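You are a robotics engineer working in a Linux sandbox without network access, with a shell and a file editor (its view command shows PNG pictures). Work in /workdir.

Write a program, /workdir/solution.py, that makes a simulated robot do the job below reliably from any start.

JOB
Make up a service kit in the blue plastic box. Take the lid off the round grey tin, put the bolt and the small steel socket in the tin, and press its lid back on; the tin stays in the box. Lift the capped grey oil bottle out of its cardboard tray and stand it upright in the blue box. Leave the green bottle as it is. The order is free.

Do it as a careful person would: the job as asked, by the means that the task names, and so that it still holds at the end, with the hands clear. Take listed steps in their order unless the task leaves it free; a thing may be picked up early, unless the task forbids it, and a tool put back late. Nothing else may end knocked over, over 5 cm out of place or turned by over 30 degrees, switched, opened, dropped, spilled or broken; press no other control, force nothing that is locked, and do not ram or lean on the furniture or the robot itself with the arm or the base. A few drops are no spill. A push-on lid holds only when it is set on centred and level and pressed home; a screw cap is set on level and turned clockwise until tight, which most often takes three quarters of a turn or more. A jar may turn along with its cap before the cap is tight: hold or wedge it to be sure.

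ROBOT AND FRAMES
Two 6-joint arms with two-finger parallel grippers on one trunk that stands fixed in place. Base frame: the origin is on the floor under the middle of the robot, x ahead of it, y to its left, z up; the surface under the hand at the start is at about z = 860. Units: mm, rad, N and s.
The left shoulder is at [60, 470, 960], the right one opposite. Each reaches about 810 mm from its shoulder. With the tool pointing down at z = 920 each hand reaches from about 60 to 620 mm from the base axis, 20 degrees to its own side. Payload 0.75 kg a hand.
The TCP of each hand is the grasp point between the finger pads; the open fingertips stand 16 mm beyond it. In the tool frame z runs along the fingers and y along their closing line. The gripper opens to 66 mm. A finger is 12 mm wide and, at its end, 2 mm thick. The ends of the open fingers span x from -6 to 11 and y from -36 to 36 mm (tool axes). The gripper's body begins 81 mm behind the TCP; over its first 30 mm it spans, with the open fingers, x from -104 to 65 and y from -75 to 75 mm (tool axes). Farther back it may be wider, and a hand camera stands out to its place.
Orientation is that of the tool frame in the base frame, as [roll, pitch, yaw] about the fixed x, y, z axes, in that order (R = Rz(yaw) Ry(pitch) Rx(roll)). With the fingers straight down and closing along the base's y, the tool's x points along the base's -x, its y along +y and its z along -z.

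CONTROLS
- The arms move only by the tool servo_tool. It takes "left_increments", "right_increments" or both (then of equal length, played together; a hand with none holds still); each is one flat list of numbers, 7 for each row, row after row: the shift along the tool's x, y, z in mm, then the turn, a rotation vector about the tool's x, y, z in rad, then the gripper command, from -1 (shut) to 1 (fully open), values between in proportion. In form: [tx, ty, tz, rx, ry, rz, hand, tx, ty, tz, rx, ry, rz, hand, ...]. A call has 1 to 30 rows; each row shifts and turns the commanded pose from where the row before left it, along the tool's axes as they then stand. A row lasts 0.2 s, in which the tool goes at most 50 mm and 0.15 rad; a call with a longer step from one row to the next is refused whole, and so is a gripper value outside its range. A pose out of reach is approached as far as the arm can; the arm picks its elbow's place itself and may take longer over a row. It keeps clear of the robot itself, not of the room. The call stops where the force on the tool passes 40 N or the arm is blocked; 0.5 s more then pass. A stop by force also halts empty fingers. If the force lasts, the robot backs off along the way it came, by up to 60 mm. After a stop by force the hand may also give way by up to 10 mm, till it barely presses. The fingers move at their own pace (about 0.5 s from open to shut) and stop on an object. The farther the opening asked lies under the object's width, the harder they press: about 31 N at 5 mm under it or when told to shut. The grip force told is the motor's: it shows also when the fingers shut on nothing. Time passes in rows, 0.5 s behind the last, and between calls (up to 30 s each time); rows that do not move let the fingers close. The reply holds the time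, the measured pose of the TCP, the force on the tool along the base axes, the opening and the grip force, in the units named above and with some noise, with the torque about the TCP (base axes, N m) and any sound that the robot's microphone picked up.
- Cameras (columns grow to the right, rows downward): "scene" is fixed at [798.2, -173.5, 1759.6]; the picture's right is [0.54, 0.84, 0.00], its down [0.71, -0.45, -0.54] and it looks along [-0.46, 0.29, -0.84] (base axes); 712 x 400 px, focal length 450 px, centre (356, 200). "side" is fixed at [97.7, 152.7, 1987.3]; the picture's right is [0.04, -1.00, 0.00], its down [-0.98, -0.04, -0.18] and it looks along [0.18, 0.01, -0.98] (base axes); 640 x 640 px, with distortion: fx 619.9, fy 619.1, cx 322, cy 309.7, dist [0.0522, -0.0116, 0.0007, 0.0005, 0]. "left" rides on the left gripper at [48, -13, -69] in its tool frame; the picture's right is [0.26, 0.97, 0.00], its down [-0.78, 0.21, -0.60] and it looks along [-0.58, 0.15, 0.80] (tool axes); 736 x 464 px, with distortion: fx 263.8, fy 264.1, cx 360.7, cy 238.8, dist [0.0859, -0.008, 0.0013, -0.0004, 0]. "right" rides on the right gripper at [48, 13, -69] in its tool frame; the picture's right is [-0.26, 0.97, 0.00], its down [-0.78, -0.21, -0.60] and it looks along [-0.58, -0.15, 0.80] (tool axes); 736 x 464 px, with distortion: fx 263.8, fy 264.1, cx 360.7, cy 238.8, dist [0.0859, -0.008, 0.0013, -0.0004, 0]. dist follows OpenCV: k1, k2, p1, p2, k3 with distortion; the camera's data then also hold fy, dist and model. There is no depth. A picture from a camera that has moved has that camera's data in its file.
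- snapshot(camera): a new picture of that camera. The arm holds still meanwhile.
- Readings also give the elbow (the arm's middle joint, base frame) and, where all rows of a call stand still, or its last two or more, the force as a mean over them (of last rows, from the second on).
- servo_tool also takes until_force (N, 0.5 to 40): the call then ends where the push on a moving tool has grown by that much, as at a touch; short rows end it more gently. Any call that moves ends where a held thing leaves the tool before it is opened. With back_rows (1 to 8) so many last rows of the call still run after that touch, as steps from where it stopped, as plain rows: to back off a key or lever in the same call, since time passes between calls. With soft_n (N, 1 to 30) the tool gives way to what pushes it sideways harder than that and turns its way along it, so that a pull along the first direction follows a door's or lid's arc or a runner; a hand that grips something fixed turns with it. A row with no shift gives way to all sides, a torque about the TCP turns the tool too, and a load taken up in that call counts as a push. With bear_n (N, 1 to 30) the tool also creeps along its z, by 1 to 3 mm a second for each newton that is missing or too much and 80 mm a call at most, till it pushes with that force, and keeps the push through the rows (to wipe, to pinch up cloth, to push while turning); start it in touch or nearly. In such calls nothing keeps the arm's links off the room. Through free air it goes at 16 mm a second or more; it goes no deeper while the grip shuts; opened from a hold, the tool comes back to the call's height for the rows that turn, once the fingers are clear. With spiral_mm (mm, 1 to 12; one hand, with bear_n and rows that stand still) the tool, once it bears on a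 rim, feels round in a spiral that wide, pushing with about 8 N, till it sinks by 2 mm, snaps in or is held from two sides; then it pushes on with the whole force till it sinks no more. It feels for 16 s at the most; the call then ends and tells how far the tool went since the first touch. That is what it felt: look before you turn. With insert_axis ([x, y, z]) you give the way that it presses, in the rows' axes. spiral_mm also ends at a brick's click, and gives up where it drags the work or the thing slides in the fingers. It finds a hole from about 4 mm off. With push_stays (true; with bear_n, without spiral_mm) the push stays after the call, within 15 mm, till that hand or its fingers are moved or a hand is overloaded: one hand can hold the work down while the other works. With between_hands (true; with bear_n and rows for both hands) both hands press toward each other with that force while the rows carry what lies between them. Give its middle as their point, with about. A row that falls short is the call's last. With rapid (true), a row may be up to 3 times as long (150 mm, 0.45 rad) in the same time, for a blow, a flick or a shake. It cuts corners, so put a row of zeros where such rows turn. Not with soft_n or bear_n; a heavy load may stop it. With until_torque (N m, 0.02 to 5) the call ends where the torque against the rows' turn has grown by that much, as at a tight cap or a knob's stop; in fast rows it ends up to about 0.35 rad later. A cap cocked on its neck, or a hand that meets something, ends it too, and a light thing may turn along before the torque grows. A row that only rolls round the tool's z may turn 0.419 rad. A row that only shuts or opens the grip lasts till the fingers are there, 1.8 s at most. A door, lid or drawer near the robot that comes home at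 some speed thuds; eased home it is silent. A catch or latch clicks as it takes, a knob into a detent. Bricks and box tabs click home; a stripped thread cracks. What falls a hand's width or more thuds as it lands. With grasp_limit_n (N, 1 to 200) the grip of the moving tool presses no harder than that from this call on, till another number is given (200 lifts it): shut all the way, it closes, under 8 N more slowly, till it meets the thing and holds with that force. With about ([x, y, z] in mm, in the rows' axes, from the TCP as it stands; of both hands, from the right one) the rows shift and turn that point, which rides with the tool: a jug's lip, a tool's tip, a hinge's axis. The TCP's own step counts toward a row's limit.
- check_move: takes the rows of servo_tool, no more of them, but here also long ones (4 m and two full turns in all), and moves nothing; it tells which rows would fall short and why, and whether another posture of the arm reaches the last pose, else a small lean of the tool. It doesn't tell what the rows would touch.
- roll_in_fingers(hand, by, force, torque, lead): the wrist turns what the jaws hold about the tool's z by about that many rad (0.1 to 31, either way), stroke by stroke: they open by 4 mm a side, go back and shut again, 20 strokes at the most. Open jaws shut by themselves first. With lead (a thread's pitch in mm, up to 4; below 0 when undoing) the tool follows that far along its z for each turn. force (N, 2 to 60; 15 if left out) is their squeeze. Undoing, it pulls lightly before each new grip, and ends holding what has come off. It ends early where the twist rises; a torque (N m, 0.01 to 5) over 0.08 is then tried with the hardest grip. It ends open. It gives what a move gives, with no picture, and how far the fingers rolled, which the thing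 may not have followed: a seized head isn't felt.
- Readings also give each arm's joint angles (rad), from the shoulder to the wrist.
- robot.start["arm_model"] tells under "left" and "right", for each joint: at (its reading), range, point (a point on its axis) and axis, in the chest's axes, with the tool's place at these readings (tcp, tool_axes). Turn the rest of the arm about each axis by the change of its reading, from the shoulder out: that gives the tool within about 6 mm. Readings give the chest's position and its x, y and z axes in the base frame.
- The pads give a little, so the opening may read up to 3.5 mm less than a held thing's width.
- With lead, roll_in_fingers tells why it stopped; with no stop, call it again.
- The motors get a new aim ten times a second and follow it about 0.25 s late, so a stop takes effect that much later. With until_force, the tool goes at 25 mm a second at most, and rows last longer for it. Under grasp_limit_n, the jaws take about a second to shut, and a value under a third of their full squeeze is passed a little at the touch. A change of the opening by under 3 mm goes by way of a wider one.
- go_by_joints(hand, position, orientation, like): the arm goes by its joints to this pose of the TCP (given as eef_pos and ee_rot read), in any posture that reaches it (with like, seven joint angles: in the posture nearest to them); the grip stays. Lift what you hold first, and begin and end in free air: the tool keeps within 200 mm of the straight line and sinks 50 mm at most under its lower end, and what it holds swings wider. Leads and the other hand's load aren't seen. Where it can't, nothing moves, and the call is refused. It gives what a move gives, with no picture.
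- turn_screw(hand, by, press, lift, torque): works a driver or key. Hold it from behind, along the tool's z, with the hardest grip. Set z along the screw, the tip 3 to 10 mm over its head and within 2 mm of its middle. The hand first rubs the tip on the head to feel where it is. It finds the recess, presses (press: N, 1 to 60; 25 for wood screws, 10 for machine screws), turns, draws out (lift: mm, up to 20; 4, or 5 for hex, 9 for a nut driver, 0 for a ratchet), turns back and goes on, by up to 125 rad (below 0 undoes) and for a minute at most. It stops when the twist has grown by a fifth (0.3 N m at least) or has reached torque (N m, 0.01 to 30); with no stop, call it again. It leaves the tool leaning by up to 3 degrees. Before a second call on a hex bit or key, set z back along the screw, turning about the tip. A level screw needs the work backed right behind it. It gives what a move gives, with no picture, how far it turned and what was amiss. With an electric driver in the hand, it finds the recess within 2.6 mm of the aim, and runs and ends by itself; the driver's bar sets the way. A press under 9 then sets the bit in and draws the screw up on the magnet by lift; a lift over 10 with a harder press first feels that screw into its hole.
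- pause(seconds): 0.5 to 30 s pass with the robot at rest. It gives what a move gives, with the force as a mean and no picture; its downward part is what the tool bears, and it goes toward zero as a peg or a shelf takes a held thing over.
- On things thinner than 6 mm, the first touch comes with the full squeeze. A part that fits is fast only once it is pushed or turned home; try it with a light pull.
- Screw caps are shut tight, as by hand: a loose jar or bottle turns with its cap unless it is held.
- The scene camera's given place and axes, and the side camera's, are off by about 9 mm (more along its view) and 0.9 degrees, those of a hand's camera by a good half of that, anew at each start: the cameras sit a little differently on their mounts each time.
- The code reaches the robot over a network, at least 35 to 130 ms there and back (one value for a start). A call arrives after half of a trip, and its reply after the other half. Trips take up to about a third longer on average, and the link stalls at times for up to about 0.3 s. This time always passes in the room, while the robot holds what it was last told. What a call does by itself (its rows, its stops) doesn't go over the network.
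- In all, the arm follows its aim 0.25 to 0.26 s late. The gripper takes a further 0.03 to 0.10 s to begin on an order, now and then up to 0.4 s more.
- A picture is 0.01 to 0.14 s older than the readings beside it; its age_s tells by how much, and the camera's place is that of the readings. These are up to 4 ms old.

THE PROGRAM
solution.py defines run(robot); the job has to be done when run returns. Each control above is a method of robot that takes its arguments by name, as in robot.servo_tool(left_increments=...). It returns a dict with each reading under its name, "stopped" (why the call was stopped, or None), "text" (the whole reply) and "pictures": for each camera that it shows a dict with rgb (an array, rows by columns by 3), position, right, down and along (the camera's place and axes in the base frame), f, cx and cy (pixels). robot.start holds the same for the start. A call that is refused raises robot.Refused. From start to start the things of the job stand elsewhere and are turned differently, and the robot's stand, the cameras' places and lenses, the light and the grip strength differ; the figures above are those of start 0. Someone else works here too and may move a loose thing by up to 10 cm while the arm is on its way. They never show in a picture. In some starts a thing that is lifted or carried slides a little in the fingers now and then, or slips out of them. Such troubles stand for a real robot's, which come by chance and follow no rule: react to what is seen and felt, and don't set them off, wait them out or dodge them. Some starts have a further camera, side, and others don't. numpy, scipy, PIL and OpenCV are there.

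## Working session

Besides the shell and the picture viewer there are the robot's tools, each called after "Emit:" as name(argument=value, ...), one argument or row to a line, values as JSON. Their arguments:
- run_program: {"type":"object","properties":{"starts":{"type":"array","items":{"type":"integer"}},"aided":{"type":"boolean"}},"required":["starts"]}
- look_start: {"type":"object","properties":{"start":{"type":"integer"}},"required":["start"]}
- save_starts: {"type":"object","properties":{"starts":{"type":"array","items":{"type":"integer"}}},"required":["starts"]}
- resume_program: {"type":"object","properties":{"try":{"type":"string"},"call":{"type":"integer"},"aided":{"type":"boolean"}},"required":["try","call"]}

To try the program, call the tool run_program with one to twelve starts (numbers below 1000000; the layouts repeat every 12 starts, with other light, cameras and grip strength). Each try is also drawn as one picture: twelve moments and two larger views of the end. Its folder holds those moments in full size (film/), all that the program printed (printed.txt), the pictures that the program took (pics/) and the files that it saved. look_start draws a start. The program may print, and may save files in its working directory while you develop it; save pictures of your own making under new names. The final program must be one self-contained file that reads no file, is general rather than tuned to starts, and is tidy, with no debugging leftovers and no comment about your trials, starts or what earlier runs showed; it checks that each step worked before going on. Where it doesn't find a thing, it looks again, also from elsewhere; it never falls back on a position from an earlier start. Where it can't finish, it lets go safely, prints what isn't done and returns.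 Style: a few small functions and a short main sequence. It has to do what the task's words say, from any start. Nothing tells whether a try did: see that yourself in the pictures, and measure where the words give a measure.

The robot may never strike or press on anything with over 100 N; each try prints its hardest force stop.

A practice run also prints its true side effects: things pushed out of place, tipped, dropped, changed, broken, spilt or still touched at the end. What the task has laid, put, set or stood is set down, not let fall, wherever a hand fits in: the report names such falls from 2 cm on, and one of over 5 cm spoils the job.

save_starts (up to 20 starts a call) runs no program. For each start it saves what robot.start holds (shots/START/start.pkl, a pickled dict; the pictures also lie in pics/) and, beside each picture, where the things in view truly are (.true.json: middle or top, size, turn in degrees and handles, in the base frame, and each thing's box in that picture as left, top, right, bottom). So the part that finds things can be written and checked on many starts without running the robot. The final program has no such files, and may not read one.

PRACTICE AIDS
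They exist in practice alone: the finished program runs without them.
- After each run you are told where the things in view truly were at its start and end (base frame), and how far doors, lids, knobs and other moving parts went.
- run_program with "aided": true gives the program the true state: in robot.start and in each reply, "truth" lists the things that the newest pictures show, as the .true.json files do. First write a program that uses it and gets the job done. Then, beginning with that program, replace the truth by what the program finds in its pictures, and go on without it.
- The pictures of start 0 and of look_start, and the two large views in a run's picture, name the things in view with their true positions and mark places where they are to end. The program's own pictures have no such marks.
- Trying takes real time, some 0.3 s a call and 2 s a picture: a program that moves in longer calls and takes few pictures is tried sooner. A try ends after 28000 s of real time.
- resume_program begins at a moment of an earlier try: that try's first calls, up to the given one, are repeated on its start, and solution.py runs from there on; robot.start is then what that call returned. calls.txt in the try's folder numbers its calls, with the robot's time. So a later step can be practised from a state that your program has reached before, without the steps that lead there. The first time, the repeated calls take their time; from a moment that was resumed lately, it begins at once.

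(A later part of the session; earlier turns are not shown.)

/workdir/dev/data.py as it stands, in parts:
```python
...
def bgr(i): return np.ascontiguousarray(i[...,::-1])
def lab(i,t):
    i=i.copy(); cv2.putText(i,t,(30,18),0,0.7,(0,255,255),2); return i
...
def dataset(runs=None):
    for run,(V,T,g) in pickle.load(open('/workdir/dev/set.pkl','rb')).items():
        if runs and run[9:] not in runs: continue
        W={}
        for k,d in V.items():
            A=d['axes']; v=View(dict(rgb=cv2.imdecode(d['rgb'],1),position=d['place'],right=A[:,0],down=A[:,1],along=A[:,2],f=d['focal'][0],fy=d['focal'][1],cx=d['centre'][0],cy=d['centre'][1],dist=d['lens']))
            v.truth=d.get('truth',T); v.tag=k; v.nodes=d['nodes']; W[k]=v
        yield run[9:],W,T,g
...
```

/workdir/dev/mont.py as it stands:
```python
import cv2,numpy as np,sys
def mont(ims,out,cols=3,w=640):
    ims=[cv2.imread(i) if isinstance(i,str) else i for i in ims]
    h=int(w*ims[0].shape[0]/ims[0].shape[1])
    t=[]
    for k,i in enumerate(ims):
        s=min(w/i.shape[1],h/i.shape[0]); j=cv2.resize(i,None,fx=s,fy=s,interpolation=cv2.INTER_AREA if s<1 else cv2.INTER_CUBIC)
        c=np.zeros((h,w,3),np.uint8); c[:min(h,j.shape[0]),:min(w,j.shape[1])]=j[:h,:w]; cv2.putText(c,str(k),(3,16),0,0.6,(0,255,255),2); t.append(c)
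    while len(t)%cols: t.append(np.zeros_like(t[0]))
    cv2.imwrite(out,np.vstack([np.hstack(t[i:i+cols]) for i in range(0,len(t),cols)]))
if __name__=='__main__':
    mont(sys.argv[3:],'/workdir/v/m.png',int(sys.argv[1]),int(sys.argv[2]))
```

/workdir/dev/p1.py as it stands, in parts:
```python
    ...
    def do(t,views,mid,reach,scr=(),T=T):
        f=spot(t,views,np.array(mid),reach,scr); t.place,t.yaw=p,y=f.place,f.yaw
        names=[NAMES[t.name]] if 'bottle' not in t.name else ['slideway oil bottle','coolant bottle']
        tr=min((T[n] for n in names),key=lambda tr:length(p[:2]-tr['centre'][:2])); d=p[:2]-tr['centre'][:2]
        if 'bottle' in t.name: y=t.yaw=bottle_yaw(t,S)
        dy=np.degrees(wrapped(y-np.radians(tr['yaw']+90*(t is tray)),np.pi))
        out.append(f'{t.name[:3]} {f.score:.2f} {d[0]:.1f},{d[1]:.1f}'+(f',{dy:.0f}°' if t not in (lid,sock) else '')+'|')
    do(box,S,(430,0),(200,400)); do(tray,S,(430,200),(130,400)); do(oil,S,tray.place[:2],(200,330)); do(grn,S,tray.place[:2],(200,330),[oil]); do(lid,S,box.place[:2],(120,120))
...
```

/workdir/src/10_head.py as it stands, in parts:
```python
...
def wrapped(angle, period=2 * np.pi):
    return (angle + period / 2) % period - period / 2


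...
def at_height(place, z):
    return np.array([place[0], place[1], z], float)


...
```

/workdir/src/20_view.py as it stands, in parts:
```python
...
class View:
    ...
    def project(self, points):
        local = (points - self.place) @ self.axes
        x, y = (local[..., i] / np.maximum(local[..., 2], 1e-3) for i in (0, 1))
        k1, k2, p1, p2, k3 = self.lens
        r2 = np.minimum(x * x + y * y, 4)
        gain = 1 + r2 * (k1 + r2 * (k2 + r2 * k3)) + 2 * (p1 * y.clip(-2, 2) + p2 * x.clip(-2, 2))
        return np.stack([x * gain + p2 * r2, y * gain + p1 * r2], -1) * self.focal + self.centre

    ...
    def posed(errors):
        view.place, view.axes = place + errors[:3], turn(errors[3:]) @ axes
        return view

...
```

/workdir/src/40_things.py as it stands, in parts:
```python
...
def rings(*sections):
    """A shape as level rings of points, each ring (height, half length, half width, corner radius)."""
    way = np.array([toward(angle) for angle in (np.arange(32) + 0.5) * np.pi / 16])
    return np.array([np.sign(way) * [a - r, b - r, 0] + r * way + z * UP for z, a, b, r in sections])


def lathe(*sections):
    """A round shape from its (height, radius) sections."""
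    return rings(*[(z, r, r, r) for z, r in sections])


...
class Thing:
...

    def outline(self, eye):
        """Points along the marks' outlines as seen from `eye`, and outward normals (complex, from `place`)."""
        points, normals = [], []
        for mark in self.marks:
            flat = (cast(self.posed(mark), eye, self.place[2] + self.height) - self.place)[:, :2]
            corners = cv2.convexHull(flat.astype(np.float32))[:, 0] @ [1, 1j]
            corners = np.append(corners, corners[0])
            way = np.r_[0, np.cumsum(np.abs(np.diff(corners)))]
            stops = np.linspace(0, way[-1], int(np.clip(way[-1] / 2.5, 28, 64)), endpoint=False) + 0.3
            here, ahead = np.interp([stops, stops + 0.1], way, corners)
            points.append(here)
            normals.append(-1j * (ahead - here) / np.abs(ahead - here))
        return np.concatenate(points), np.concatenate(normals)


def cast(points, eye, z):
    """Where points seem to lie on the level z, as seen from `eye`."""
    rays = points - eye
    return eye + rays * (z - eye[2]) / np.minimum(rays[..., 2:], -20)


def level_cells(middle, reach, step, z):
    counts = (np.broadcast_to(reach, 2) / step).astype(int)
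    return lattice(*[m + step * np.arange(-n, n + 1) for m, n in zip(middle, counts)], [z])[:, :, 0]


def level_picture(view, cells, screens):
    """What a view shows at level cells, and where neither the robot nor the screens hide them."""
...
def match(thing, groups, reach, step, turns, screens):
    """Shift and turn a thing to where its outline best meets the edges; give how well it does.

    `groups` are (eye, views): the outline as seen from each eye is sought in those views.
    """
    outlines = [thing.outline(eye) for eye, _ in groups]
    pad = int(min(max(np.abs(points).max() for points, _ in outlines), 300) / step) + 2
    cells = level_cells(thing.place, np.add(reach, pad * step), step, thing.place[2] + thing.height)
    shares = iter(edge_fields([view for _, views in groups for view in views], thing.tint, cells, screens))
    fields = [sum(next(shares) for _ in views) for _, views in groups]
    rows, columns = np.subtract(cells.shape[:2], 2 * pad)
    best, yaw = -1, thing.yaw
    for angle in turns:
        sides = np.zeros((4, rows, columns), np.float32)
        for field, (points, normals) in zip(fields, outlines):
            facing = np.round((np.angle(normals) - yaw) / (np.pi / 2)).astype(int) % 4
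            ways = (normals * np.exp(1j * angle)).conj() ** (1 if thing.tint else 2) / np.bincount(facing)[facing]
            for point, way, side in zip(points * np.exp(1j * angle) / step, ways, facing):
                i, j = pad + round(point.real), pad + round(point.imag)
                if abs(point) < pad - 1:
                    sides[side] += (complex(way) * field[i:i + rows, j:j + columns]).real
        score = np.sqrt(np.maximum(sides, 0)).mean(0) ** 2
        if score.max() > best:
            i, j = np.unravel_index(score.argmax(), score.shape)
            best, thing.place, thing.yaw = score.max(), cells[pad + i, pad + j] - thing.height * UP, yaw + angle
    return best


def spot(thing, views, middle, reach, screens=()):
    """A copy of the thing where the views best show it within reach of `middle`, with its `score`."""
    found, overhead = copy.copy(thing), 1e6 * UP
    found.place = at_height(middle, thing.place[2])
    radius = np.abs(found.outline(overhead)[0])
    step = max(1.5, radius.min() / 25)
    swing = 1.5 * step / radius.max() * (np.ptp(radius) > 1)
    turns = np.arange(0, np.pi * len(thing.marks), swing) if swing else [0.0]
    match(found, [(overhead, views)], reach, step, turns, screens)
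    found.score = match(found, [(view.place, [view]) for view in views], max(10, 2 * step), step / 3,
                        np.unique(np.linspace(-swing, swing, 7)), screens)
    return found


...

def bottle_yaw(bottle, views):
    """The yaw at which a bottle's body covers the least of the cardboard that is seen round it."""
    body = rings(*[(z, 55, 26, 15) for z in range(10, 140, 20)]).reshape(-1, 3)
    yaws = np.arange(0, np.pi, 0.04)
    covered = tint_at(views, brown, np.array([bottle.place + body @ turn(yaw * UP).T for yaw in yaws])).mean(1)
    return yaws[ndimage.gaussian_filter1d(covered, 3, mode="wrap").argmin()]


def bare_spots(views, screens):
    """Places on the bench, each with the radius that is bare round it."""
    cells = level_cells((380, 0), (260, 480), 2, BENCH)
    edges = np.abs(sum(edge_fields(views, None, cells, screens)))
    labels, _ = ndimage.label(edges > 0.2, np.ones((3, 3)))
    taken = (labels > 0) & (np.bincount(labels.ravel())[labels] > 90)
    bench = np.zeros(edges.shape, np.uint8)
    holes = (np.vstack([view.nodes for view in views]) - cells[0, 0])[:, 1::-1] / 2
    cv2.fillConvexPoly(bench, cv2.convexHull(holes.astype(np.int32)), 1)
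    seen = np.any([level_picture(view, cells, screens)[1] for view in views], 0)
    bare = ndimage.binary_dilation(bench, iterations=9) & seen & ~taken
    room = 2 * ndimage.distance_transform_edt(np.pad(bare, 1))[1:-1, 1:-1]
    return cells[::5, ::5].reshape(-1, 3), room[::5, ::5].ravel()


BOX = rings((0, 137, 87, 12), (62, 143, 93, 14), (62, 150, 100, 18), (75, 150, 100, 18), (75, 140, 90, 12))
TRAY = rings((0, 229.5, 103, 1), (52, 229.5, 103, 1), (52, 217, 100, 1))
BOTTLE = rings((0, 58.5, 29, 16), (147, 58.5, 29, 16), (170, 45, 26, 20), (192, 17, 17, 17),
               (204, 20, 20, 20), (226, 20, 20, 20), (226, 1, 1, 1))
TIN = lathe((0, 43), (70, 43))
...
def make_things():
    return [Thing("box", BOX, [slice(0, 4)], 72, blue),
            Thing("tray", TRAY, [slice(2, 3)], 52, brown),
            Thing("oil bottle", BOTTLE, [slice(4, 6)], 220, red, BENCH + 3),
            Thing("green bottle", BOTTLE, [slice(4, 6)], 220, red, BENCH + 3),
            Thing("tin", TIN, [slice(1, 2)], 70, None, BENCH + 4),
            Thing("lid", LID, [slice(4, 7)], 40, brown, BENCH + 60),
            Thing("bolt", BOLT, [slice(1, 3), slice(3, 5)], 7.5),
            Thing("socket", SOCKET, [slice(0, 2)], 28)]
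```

```bash
cd /workdir/dev; cat > lay.py <<'E'
from data import *
for run,V,T,g in dataset():
    f=lambda n:'%s (%.0f,%.0f,%.0f°)'%(n[:4],*T[n]['centre'][:2],T[n]['yaw'])
    print(int(run)%12,*[f(n) for n in ('parts box','bolt tin','spare cardboard tray','slideway oil bottle','coolant bottle','bolt','socket')], 'side' in V)
print(list(V))
E
python lay.py; time python p1.py s
```

```text
0 part (450,-70,-90°) bolt (450,-130,-90°) spar (430,340,0°) slid (443,230,-92°) cool (464,490,-131°) bolt (275,-54,-31°) sock (259,136,-120°) True
1 part (450,-70,-90°) bolt (450,-130,-90°) spar (430,340,0°) slid (469,192,110°) cool (473,486,-110°) bolt (238,106,-40°) sock (284,189,162°) True
2 part (450,-120,-90°) bolt (450,-180,-90°) spar (430,290,0°) slid (482,224,-68°) cool (473,383,-41°) bolt (240,-39,136°) sock (272,84,-7°) True
3 part (450,-120,-90°) bolt (450,-180,-90°) spar (430,290,0°) slid (434,207,41°) cool (465,408,-51°) bolt (254,43,81°) sock (249,155,84°) True
4 part (450,-70,-90°) bolt (450,-130,-90°) spar (430,340,0°) slid (450,170,-173°) cool (436,299,89°) bolt (281,27,-82°) sock (246,145,17°) True
5 part (444,-118,-88°) bolt (446,-178,-88°) spar (430,390,0°) slid (400,240,-43°) cool (392,549,-113°) bolt (237,56,-38°) sock (406,128,146°) True
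6 part (442,-91,-87°) bolt (445,-151,-87°) spar (430,340,0°) slid (456,252,-20°) cool (466,479,-106°) bolt (263,-27,-120°) sock (284,44,-17°) True
7 part (470,-103,101°) bolt (459,-44,101°) spar (480,390,0°) slid (463,242,-44°) cool (505,410,163°) bolt (279,56,101°) sock (275,145,-90°) True
8 part (450,-70,-90°) bolt (450,-130,-90°) spar (430,340,0°) slid (401,284,122°) cool (436,449,-96°) bolt (300,-129,101°) sock (265,152,-155°) True
9 part (450,-70,-90°) bolt (450,-130,-90°) spar (430,340,0°) slid (444,250,-143°) cool (421,365,178°) bolt (241,-3,-121°) sock (280,-68,166°) True
10 part (500,-70,-90°) bolt (500,-130,-90°) spar (480,340,0°) slid (500,194,-97°) cool (461,379,52°) bolt (323,-111,142°) sock (356,-52,153°) True
11 part (450,-70,-90°) bolt (450,-130,-90°) spar (430,340,0°) slid (477,179,101°) cool (457,364,169°) bolt (307,-130,104°) sock (275,25,-179°) True
['rstart', 'lstart', 'ls1', 'ls2', 'ls3', 'lpark', 'rs1', 'rs2', 'rs3', 'rpark', 'scene', 'side', 'rtin0', 'rtin1', 'rbolt0', 'lsocket0', 'lsocket1', 'lcap0', 'lcap1']
12 box 0.19 0.0,0.6,-2°| tra 0.20 -1.3,-4.0,0°| oil 0.07 -15.8,10.5,54°| gre 0.21 -2.3,1.0,6°| lid 0.59 0.0,0.1| g0.00/0.00 bol 0.20 5.5,-3.0,1°| soc 0.51 0.0,0.5| bol 0.28 6.5,-3.5,-2°| bol 0.46 0.5,0.5,1°| soc 0.68 0.0,0.5| soc 0.72 0.0,0.5| lid 0.79 0.0,0.6| lid 0.87 0.0,0.6| 7s
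13 box 0.21 1.4,0.6,-1°| tra 0.17 -1.3,-2.7,-0°| oil 0.35 4.2,2.8,3°| gre 0.57 1.7,-0.2,-2°| lid 0.62 -0.1,0.1| g0.37/0.00 bol 0.49 0.5,0.0,2°| soc 0.60 0.0,-0.5| bol 0.47 1.5,-0.5,2°| bol 0.37 1.5,0.0,1°| soc 0.61 -1.0,0.5| soc 0.75 0.0,-0.5| lid 0.81 0.4,0.1| lid 0.89 0.4,0.6| 6s
14 box 0.23 0.0,-0.2,1°| tra 0.24 -1.3,-2.0,-0°| oil 0.30 3.7,-0.0,-4°| gre 0.26 0.2,1.0,-2°| lid 0.35 -0.5,-0.2| g0.46/0.00 bol 0.34 0.0,0.0,1°| soc 0.57 0.0,0.5| bol 0.37 0.0,-0.5,2°| bol 0.53 0.0,0.0,2°| soc 0.65 -1.5,1.5| soc 0.65 -2.0,2.0| lid 0.43 0.0,0.3| lid 0.59 0.0,0.3| 6s
15 box 0.19 -2.6,1.2,2°| tra 0.23 -1.3,-3.3,-0°| oil 0.42 0.7,0.7,-8°| gre 0.37 2.2,-0.3,-2°| lid 0.52 -0.1,0.7| g0.40/0.00 bol 0.22 0.5,6.5,1°| soc 0.47 0.0,0.5| bol 0.40 0.0,0.0,1°| bol 0.31 -0.5,0.5,1°| soc 0.62 0.0,1.0| soc 0.66 0.0,0.5| lid 0.73 0.4,0.7| lid 0.85 0.4,0.7| 6s
16 box 0.15 -2.6,0.6,1°| tra 0.19 -1.3,-2.7,-0°| oil 0.49 1.2,0.3,34°| gre 0.35 2.7,-0.2,-2°| lid 0.63 -0.1,0.1| g0.00/0.42 bol 0.48 1.0,-1.0,1°| soc 0.55 0.5,-0.5| bol 0.43 1.0,-1.0,-0°| bol 0.28 2.5,-1.0,4°| soc 0.62 0.5,0.0| soc 0.65 -1.0,1.5| lid 0.84 -0.1,0.6| lid 0.89 0.4,0.1| 6s
17 box 0.31 -0.6,-0.8,0°| tra 0.22 0.0,-2.0,-0°| oil 0.33 -2.0,2.0,2°| gre 0.29 -1.0,1.0,5°| lid 0.43 -0.1,0.2| g0.22/0.00 bol 0.37 2.0,1.0,7°| soc 0.55 -1.0,0.5| bol 0.54 1.5,0.0,2°| bol 0.32 2.0,0.5,6°| soc 0.69 -1.5,1.0| lid 0.60 0.4,0.2| lid 0.75 0.4,0.2| 6s
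6 box 0.14 0.0,0.2,-1°| tra 0.21 -2.7,-4.0,0°| oil 0.40 -0.2,-1.5,25°| gre 0.59 -0.2,-0.5,20°| lid 0.66 0.0,0.2| g0.00/0.37 bol 0.27 -3.0,-8.0,-0°| soc 0.62 0.0,0.0| bol 0.48 1.0,0.0,1°| bol 0.40 -3.0,-6.5,1°| soc 0.68 -0.5,0.0| soc 0.76 -1.0,2.0| lid 0.85 0.5,0.7| lid 0.91 0.0,0.2| 6s
19 box 0.11 -1.3,-1.1,1°| tra 0.20 -2.0,-3.3,1°| oil 0.40 1.0,0.2,-3°| gre 0.40 2.0,1.2,38°| lid 0.63 -0.3,-0.1| g0.00/0.27 bol 0.43 0.0,0.0,2°| soc 0.63 0.5,-0.5| bol 0.34 -0.5,0.0,6°| bol 0.36 0.0,-1.0,1°| soc 0.52 0.0,-0.5| soc 0.54 -2.0,1.0| lid 0.85 -0.3,0.4| lid 0.90 -0.3,0.4| 6s
20 box 0.14 4.0,0.6,-0°| tra 0.21 -1.3,-4.0,0°| oil 0.45 0.2,0.5,-34°| gre 0.41 0.7,-0.5,-5°| lid 0.67 0.0,0.1| g0.32/0.00 bol 0.26 -1.5,7.0,3°| soc 0.60 0.5,0.0| bol 0.54 -1.0,1.0,2°| soc 0.60 -1.5,1.0| soc 0.66 -1.5,0.5| lid 0.85 0.0,0.1| lid 0.92 0.0,0.6| 6s
9 box 0.12 1.4,1.9,-0°| tra 0.20 -1.3,-1.3,1°| oil 0.43 1.2,0.2,-11°| gre 0.44 -0.3,-0.3,-7°| lid 0.64 0.4,-0.1| g0.48/0.00 bol 0.47 0.0,-1.0,0°| soc 0.60 0.5,-0.5| bol 0.43 0.5,0.0,0°| bol 0.41 -2.5,-6.0,0°| soc 0.70 -0.5,-1.5| soc 0.74 -0.5,-1.5| lid 0.85 -0.1,0.4| lid 0.92 -0.1,0.4| 5s
10 box 0.15 -0.6,0.6,0°| tra 0.19 -2.0,-2.7,1°| oil 0.06 -12.0,-6.2,24°| gre 0.45 1.5,-0.7,-0°| lid 0.59 -0.1,0.1| g0.37/0.00 bol 0.36 -0.5,0.0,2°| soc 0.69 0.0,0.5| bol 0.42 -0.5,-0.5,3°| soc 0.69 0.0,0.5| lid 0.82 0.4,0.6| lid 0.88 1.4,1.1| 5s
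23 box 0.21 -1.3,0.6,0°| tra 0.18 -1.3,-4.0,-0°| oil 0.29 -0.8,-0.5,36°| gre 0.43 2.2,-0.0,-0°| lid 0.62 -0.3,0.1| g0.42/0.00 bol 0.48 0.0,0.5,3°| soc 0.60 0.0,-1.0| bol 0.45 -0.5,0.5,3°| soc 0.61 -1.0,0.0| soc 0.68 -1.0,1.0| lid 0.81 0.2,0.1| lid 0.88 0.2,0.6| 4s
real	1m14.741s
user	1m14.300s
sys	0m2.869s
```

```bash
cd /workdir/dev; cat > q1.py <<'E'
from data import *
ims=[]
for run,V,T,g in dataset(['12','19','9']):
    box,*_=make_things(); t=T['parts box']; box.place=at_height(t['centre'],860); box.yaw=np.radians(t['yaw'])
    for k in ('rs2','scene'):
        v=V[k]; im=cv2.resize(bgr(v.rgb),None,fx=3,fy=3,interpolation=cv2.INTER_CUBIC)
        P=v.project(box.posed(box.shape))*3+1
        for r,c in zip(P,[(0,0,255),(0,255,0),(0,255,255),(255,0,255),(255,255,255)]): cv2.polylines(im,[r.astype(np.int32)],True,c,1)
        lo=np.maximum(P.reshape(-1,2).min(0)-30,0).astype(int); hi=(P.reshape(-1,2).max(0)+30).astype(int)
        ims.append(im[lo[1]:hi[1],lo[0]:hi[0]])
mont(ims,'/workdir/v/m.png',2,800)
E
python q1.py
```

```text
(no output)
```

View /workdir/v/m.png

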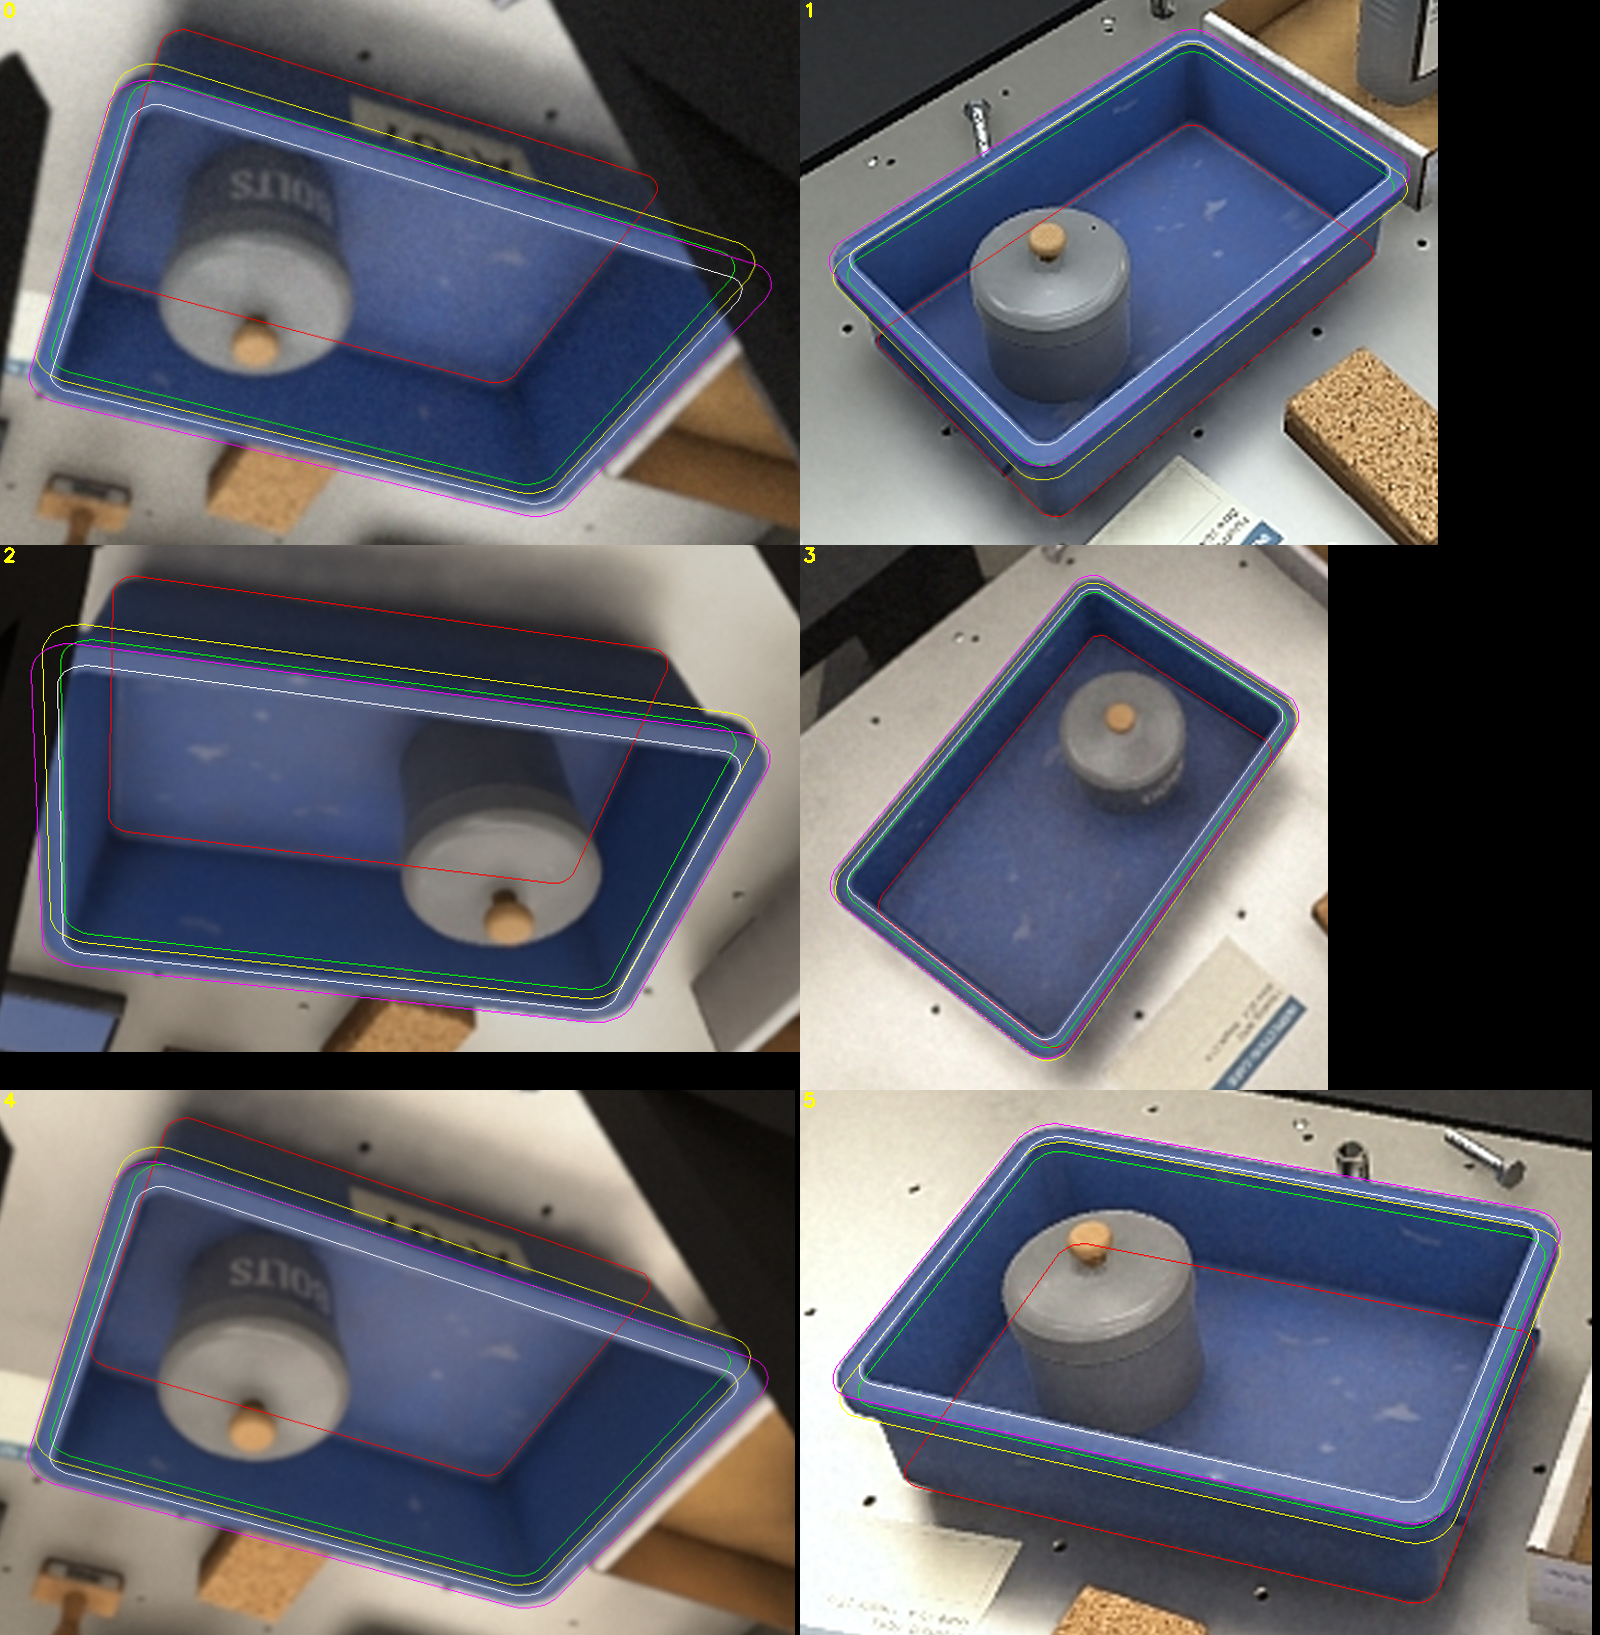

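```bash
cd /workdir; python - <<'E'
import re
s=open('src/40_things.py').read()
old=s[s.index('    def outline(self, eye):'):s.index('def cast(')]
new='''    def outline(self, eye):
        """Points along the marks' outlines as seen from `eye` (complex, from `place`), their outward
        normals, and for each the side that it belongs to: four to a mark."""
        points, normals, sides = [], [], []
        for mark in self.marks:
            flat = (cast(self.posed(mark), eye, self.place[2] + self.height) - self.place)[:, :2]
            corners = cv2.convexHull(flat.astype(np.float32))[:, 0] @ [1, 1j]
            corners = np.append(corners, corners[0])
            way = np.r_[0, np.cumsum(np.abs(np.diff(corners)))]
            stops = np.linspace(0, way[-1], int(np.clip(way[-1] / 2.5, 28, 64)), endpoint=False) + 0.3
            here, ahead = np.interp([stops, stops + 0.1], way, corners)
            points.append(here)
            normals.append(-1j * (ahead - here) / np.abs(ahead - here))
            sides.append(4 * len(sides) + np.round((np.angle(normals[-1]) - self.yaw) * 2 / np.pi).astype(int) % 4)
        return np.concatenate(points), np.concatenate(normals), np.concatenate(sides)


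'''
s=s.replace(old,new)
s=s.replace("for points, _ in outlines), 300)","for points, _, _ in outlines), 300)")
old=s[s.index('        sides = np.zeros((4, rows, columns)'):s.index('        if score.max() > best:')]
new='''        met = np.zeros((4 * len(thing.marks), rows, columns), np.float32)
        for field, (points, normals, sides) in zip(fields, outlines):
            ways = (normals * np.exp(1j * angle)).conj() ** (1 if thing.tint else 2) / np.bincount(sides)[sides]
            for point, way, side in zip(points * np.exp(1j * angle) / step, ways, sides):
                i, j = pad + round(point.real), pad + round(point.imag)
                if abs(point) < pad - 1:
                    met[side] += (complex(way) * field[i:i + rows, j:j + columns]).real
        score = np.sqrt(np.maximum(met, 0)).mean(0) ** 2
'''
s=s.replace(old,new)
s=s.replace("max(10, 2 * step), step / 3,","20, step / 3,")
old=s[s.index('def bottle_yaw'):s.index('def bare_spots')]
s=s.replace(old,'')
s=s.replace("BOX = rings((0, 137, 87, 12), (62, 143, 93, 14), (62, 150, 100, 18), (75, 150, 100, 18), (75, 140, 90, 12))","BOX = rings((0, 135, 85, 12), (75, 142, 92, 12), (75, 149, 99, 18))")
s=s.replace('''BOTTLE = rings((0, 58.5, 29, 16), (147, 58.5, 29, 16), (170, 45, 26, 20), (192, 17, 17, 17),
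               (204, 20, 20, 20), (226, 20, 20, 20), (226, 1, 1, 1))''','''BOTTLE = lathe((0, 60), (147, 60), (170, 46), (192, 17), (204, 20), (226, 20), (226, 1))  # in any turn''')
s=s.replace('[slice(0, 4)], 72, blue','[slice(2, 3)], 75, blue')
open('src/40_things.py','w').write(s)
s=open('dev/p1.py').read()
s=s.replace("        if 'bottle' in t.name: y=t.yaw=bottle_yaw(t,S)\n","").replace("not in (lid,sock)","not in (lid,sock,oil,grn)")
open('dev/p1.py','w').write(s)
E
cd dev; python p1.py s
```

```text
12 box 0.28 -2.8,-0.1,0°| tra 0.20 -1.3,-4.0,0°| oil 0.31 -3.3,2.5| gre 0.42 1.7,1.5| lid 0.58 0.2,-0.1| g0.00/0.37 bol 0.33 0.5,1.0,2°| soc 0.51 0.0,0.5| bol 0.39 0.5,0.5,-1°| bol 0.37 0.5,0.0,-1°| soc 0.68 0.0,0.5| soc 0.72 0.0,0.5| lid 0.79 0.2,0.4| lid 0.87 0.2,0.4| 7s
13 box 0.30 -2.8,-0.1,-0°| tra 0.17 -1.3,-2.7,-0°| oil 0.38 3.2,2.3| gre 0.60 1.7,-0.2| lid 0.62 0.2,-0.1| g0.37/0.00 bol 0.41 1.0,0.5,2°| soc 0.60 0.0,-0.5| bol 0.33 1.5,0.0,2°| bol 0.19 1.5,0.0,1°| soc 0.61 -1.0,0.5| soc 0.75 0.0,-0.5| lid 0.82 0.2,0.4| lid 0.89 0.2,0.4| 6s
14 box 0.25 -4.1,-0.3,-0°| tra 0.24 -1.3,-2.0,-0°| oil 0.30 3.7,-0.0| gre 0.26 0.7,1.0| lid 0.36 -0.1,-0.3| g0.46/0.00 bol 0.25 -1.5,-0.5,5°| soc 0.57 0.0,0.5| bol 0.28 -4.5,-4.0,-12°| bol 0.45 -0.5,-1.0,6°| soc 0.65 -1.5,1.5| soc 0.65 -2.0,2.0| lid 0.43 0.4,0.2| lid 0.59 0.4,0.2| 6s
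15 box 0.28 -2.8,1.0,-0°| tra 0.23 -1.3,-3.3,-0°| oil 0.42 0.7,0.7| gre 0.37 2.2,-0.3| lid 0.52 -0.3,0.5| g0.40/0.00 bol 0.37 -0.5,-0.5,0°| soc 0.47 0.0,0.5| bol 0.40 0.0,-0.5,0°| bol 0.39 0.0,0.0,0°| soc 0.62 0.0,1.0| soc 0.66 0.0,0.5| lid 0.73 0.2,0.5| lid 0.84 0.2,0.5| 6s
16 box 0.27 -2.8,-0.1,0°| tra 0.19 -1.3,-2.7,-0°| oil 0.49 1.2,0.3| gre 0.35 2.7,-0.2| lid 0.62 0.2,0.4| g0.00/0.42 bol 0.44 1.0,-1.0,3°| soc 0.55 0.5,-0.5| bol 0.32 1.0,-0.5,1°| bol 0.28 1.0,0.0,1°| soc 0.62 0.5,0.0| soc 0.65 -1.0,1.5| lid 0.85 0.2,0.4| lid 0.89 0.7,0.4| 6s
17 box 0.31 -2.1,-1.0,0°| tra 0.22 0.0,-2.0,-0°| oil 0.33 -2.0,2.0| gre 0.29 -1.0,1.0| lid 0.43 -0.1,0.0| g0.22/0.00 bol 0.42 1.0,0.0,3°| soc 0.54 -1.0,0.5| bol 0.22 0.0,3.0,7°| bol 0.14 2.0,-3.0,9°| soc 0.69 -1.5,1.0| lid 0.61 0.4,0.5| lid 0.75 0.4,0.5| 6s
6 box 0.25 -2.7,-0.2,-0°| tra 0.21 -2.7,-4.0,0°| oil 0.40 -0.2,-1.5| gre 0.59 -0.2,-0.5| lid 0.65 0.3,0.3| g0.00/0.37 bol 0.42 0.5,-0.5,2°| soc 0.68 0.0,0.5| bol 0.52 1.0,0.0,1°| bol 0.47 1.0,0.0,1°| soc 0.67 -1.0,0.0| soc 0.72 0.0,0.0| lid 0.85 0.3,0.8| lid 0.90 0.3,0.3| 6s
19 box 0.18 -3.0,-1.5,1°| tra 0.20 -2.0,-3.3,1°| oil 0.40 1.0,0.2| gre 0.40 2.0,1.2| lid 0.62 -0.5,0.0| g0.00/0.27 bol 0.28 -1.5,-1.0,6°| soc 0.63 0.5,-0.5| bol 0.46 0.0,-0.5,2°| bol 0.45 0.0,-0.5,3°| soc 0.52 0.0,-0.5| soc 0.54 -2.0,1.0| lid 0.84 -0.5,0.0| lid 0.89 0.0,0.0| 5s
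20 box 0.24 -2.8,-0.1,0°| tra 0.21 -1.3,-4.0,0°| oil 0.45 0.2,0.5| gre 0.42 0.7,-0.5| lid 0.66 0.2,-0.1| g0.32/0.00 bol 0.46 0.0,0.5,2°| soc 0.60 0.5,0.0| bol 0.40 0.0,1.0,1°| soc 0.60 -1.5,1.0| soc 0.66 -1.5,0.5| lid 0.86 0.2,0.4| lid 0.91 0.2,0.4| 5s
9 box 0.19 -2.8,1.2,0°| tra 0.20 -1.3,-1.3,1°| oil 0.43 1.2,0.2| gre 0.44 -0.3,-0.3| lid 0.65 0.2,0.2| g0.48/0.00 bol 0.42 0.0,-1.5,0°| soc 0.60 0.5,-0.5| bol 0.43 1.0,0.0,2°| bol 0.47 1.0,0.0,2°| soc 0.70 -0.5,-1.5| soc 0.74 -0.5,-1.5| lid 0.85 -0.3,0.7| lid 0.90 -0.3,0.2| 6s
10 box 0.23 -3.9,-0.1,0°| tra 0.19 -2.0,-2.7,1°| oil 0.50 -2.0,-0.2| gre 0.45 2.0,-0.2| lid 0.59 0.1,0.4| g0.39/0.00 bol 0.33 -0.5,0.0,2°| soc 0.69 0.0,0.5| bol 0.44 -0.5,-0.5,3°| soc 0.69 0.0,0.5| lid 0.82 0.6,0.4| lid 0.88 1.1,0.9| 5s
23 box 0.31 -2.8,-0.1,-0°| tra 0.18 -1.3,-4.0,-0°| oil 0.29 -0.8,-0.5| gre 0.43 1.7,-0.0| lid 0.62 -0.3,-0.1| g0.42/0.00 bol 0.45 0.0,0.5,1°| soc 0.60 0.0,-1.0| bol 0.39 -2.0,0.0,6°| soc 0.61 -1.0,0.0| soc 0.68 -1.0,1.0| lid 0.81 0.2,0.4| lid 0.88 0.2,0.4| 5s
```

```bash
cd /workdir; sed -i 's/\[slice(2, 3)\], 75, blue/[slice(0, 3)], 75, blue/' src/40_things.py; cd dev; cat > q2.py <<'E'
from data import *
ims=[]
for run,V,T,g in dataset(sys.argv[1:]):
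    bolt=make_things()[-2]
    for k,v in V.items():
        if 'bolt' not in k: continue
        t={**T,**v.truth}['bolt']; c=np.array(t['centre']); f=spot(bolt,[v],c+[5,5,0],60)
        cells=level_cells(c,48,0.25,867.5); rgb,seen=level_picture(v,cells,[]); im=bgr(rgb); im[~seen]//=2
        P=f.outline(v.place)[0]+complex(*f.place[:2])-complex(*cells[0,0,:2])
        for p in P/0.25: cv2.circle(im,(int(p.imag),int(p.real)),1,(0,0,255),-1)
        ims.append(lab(im,'%s %.2f %.0f'%(run,f.score,np.degrees(wrapped(f.yaw-np.radians(t['yaw']),np.pi)))))
mont(ims,'/workdir/v/m.png',5,330)
E
python q2.py
```

```text
(no output)
```

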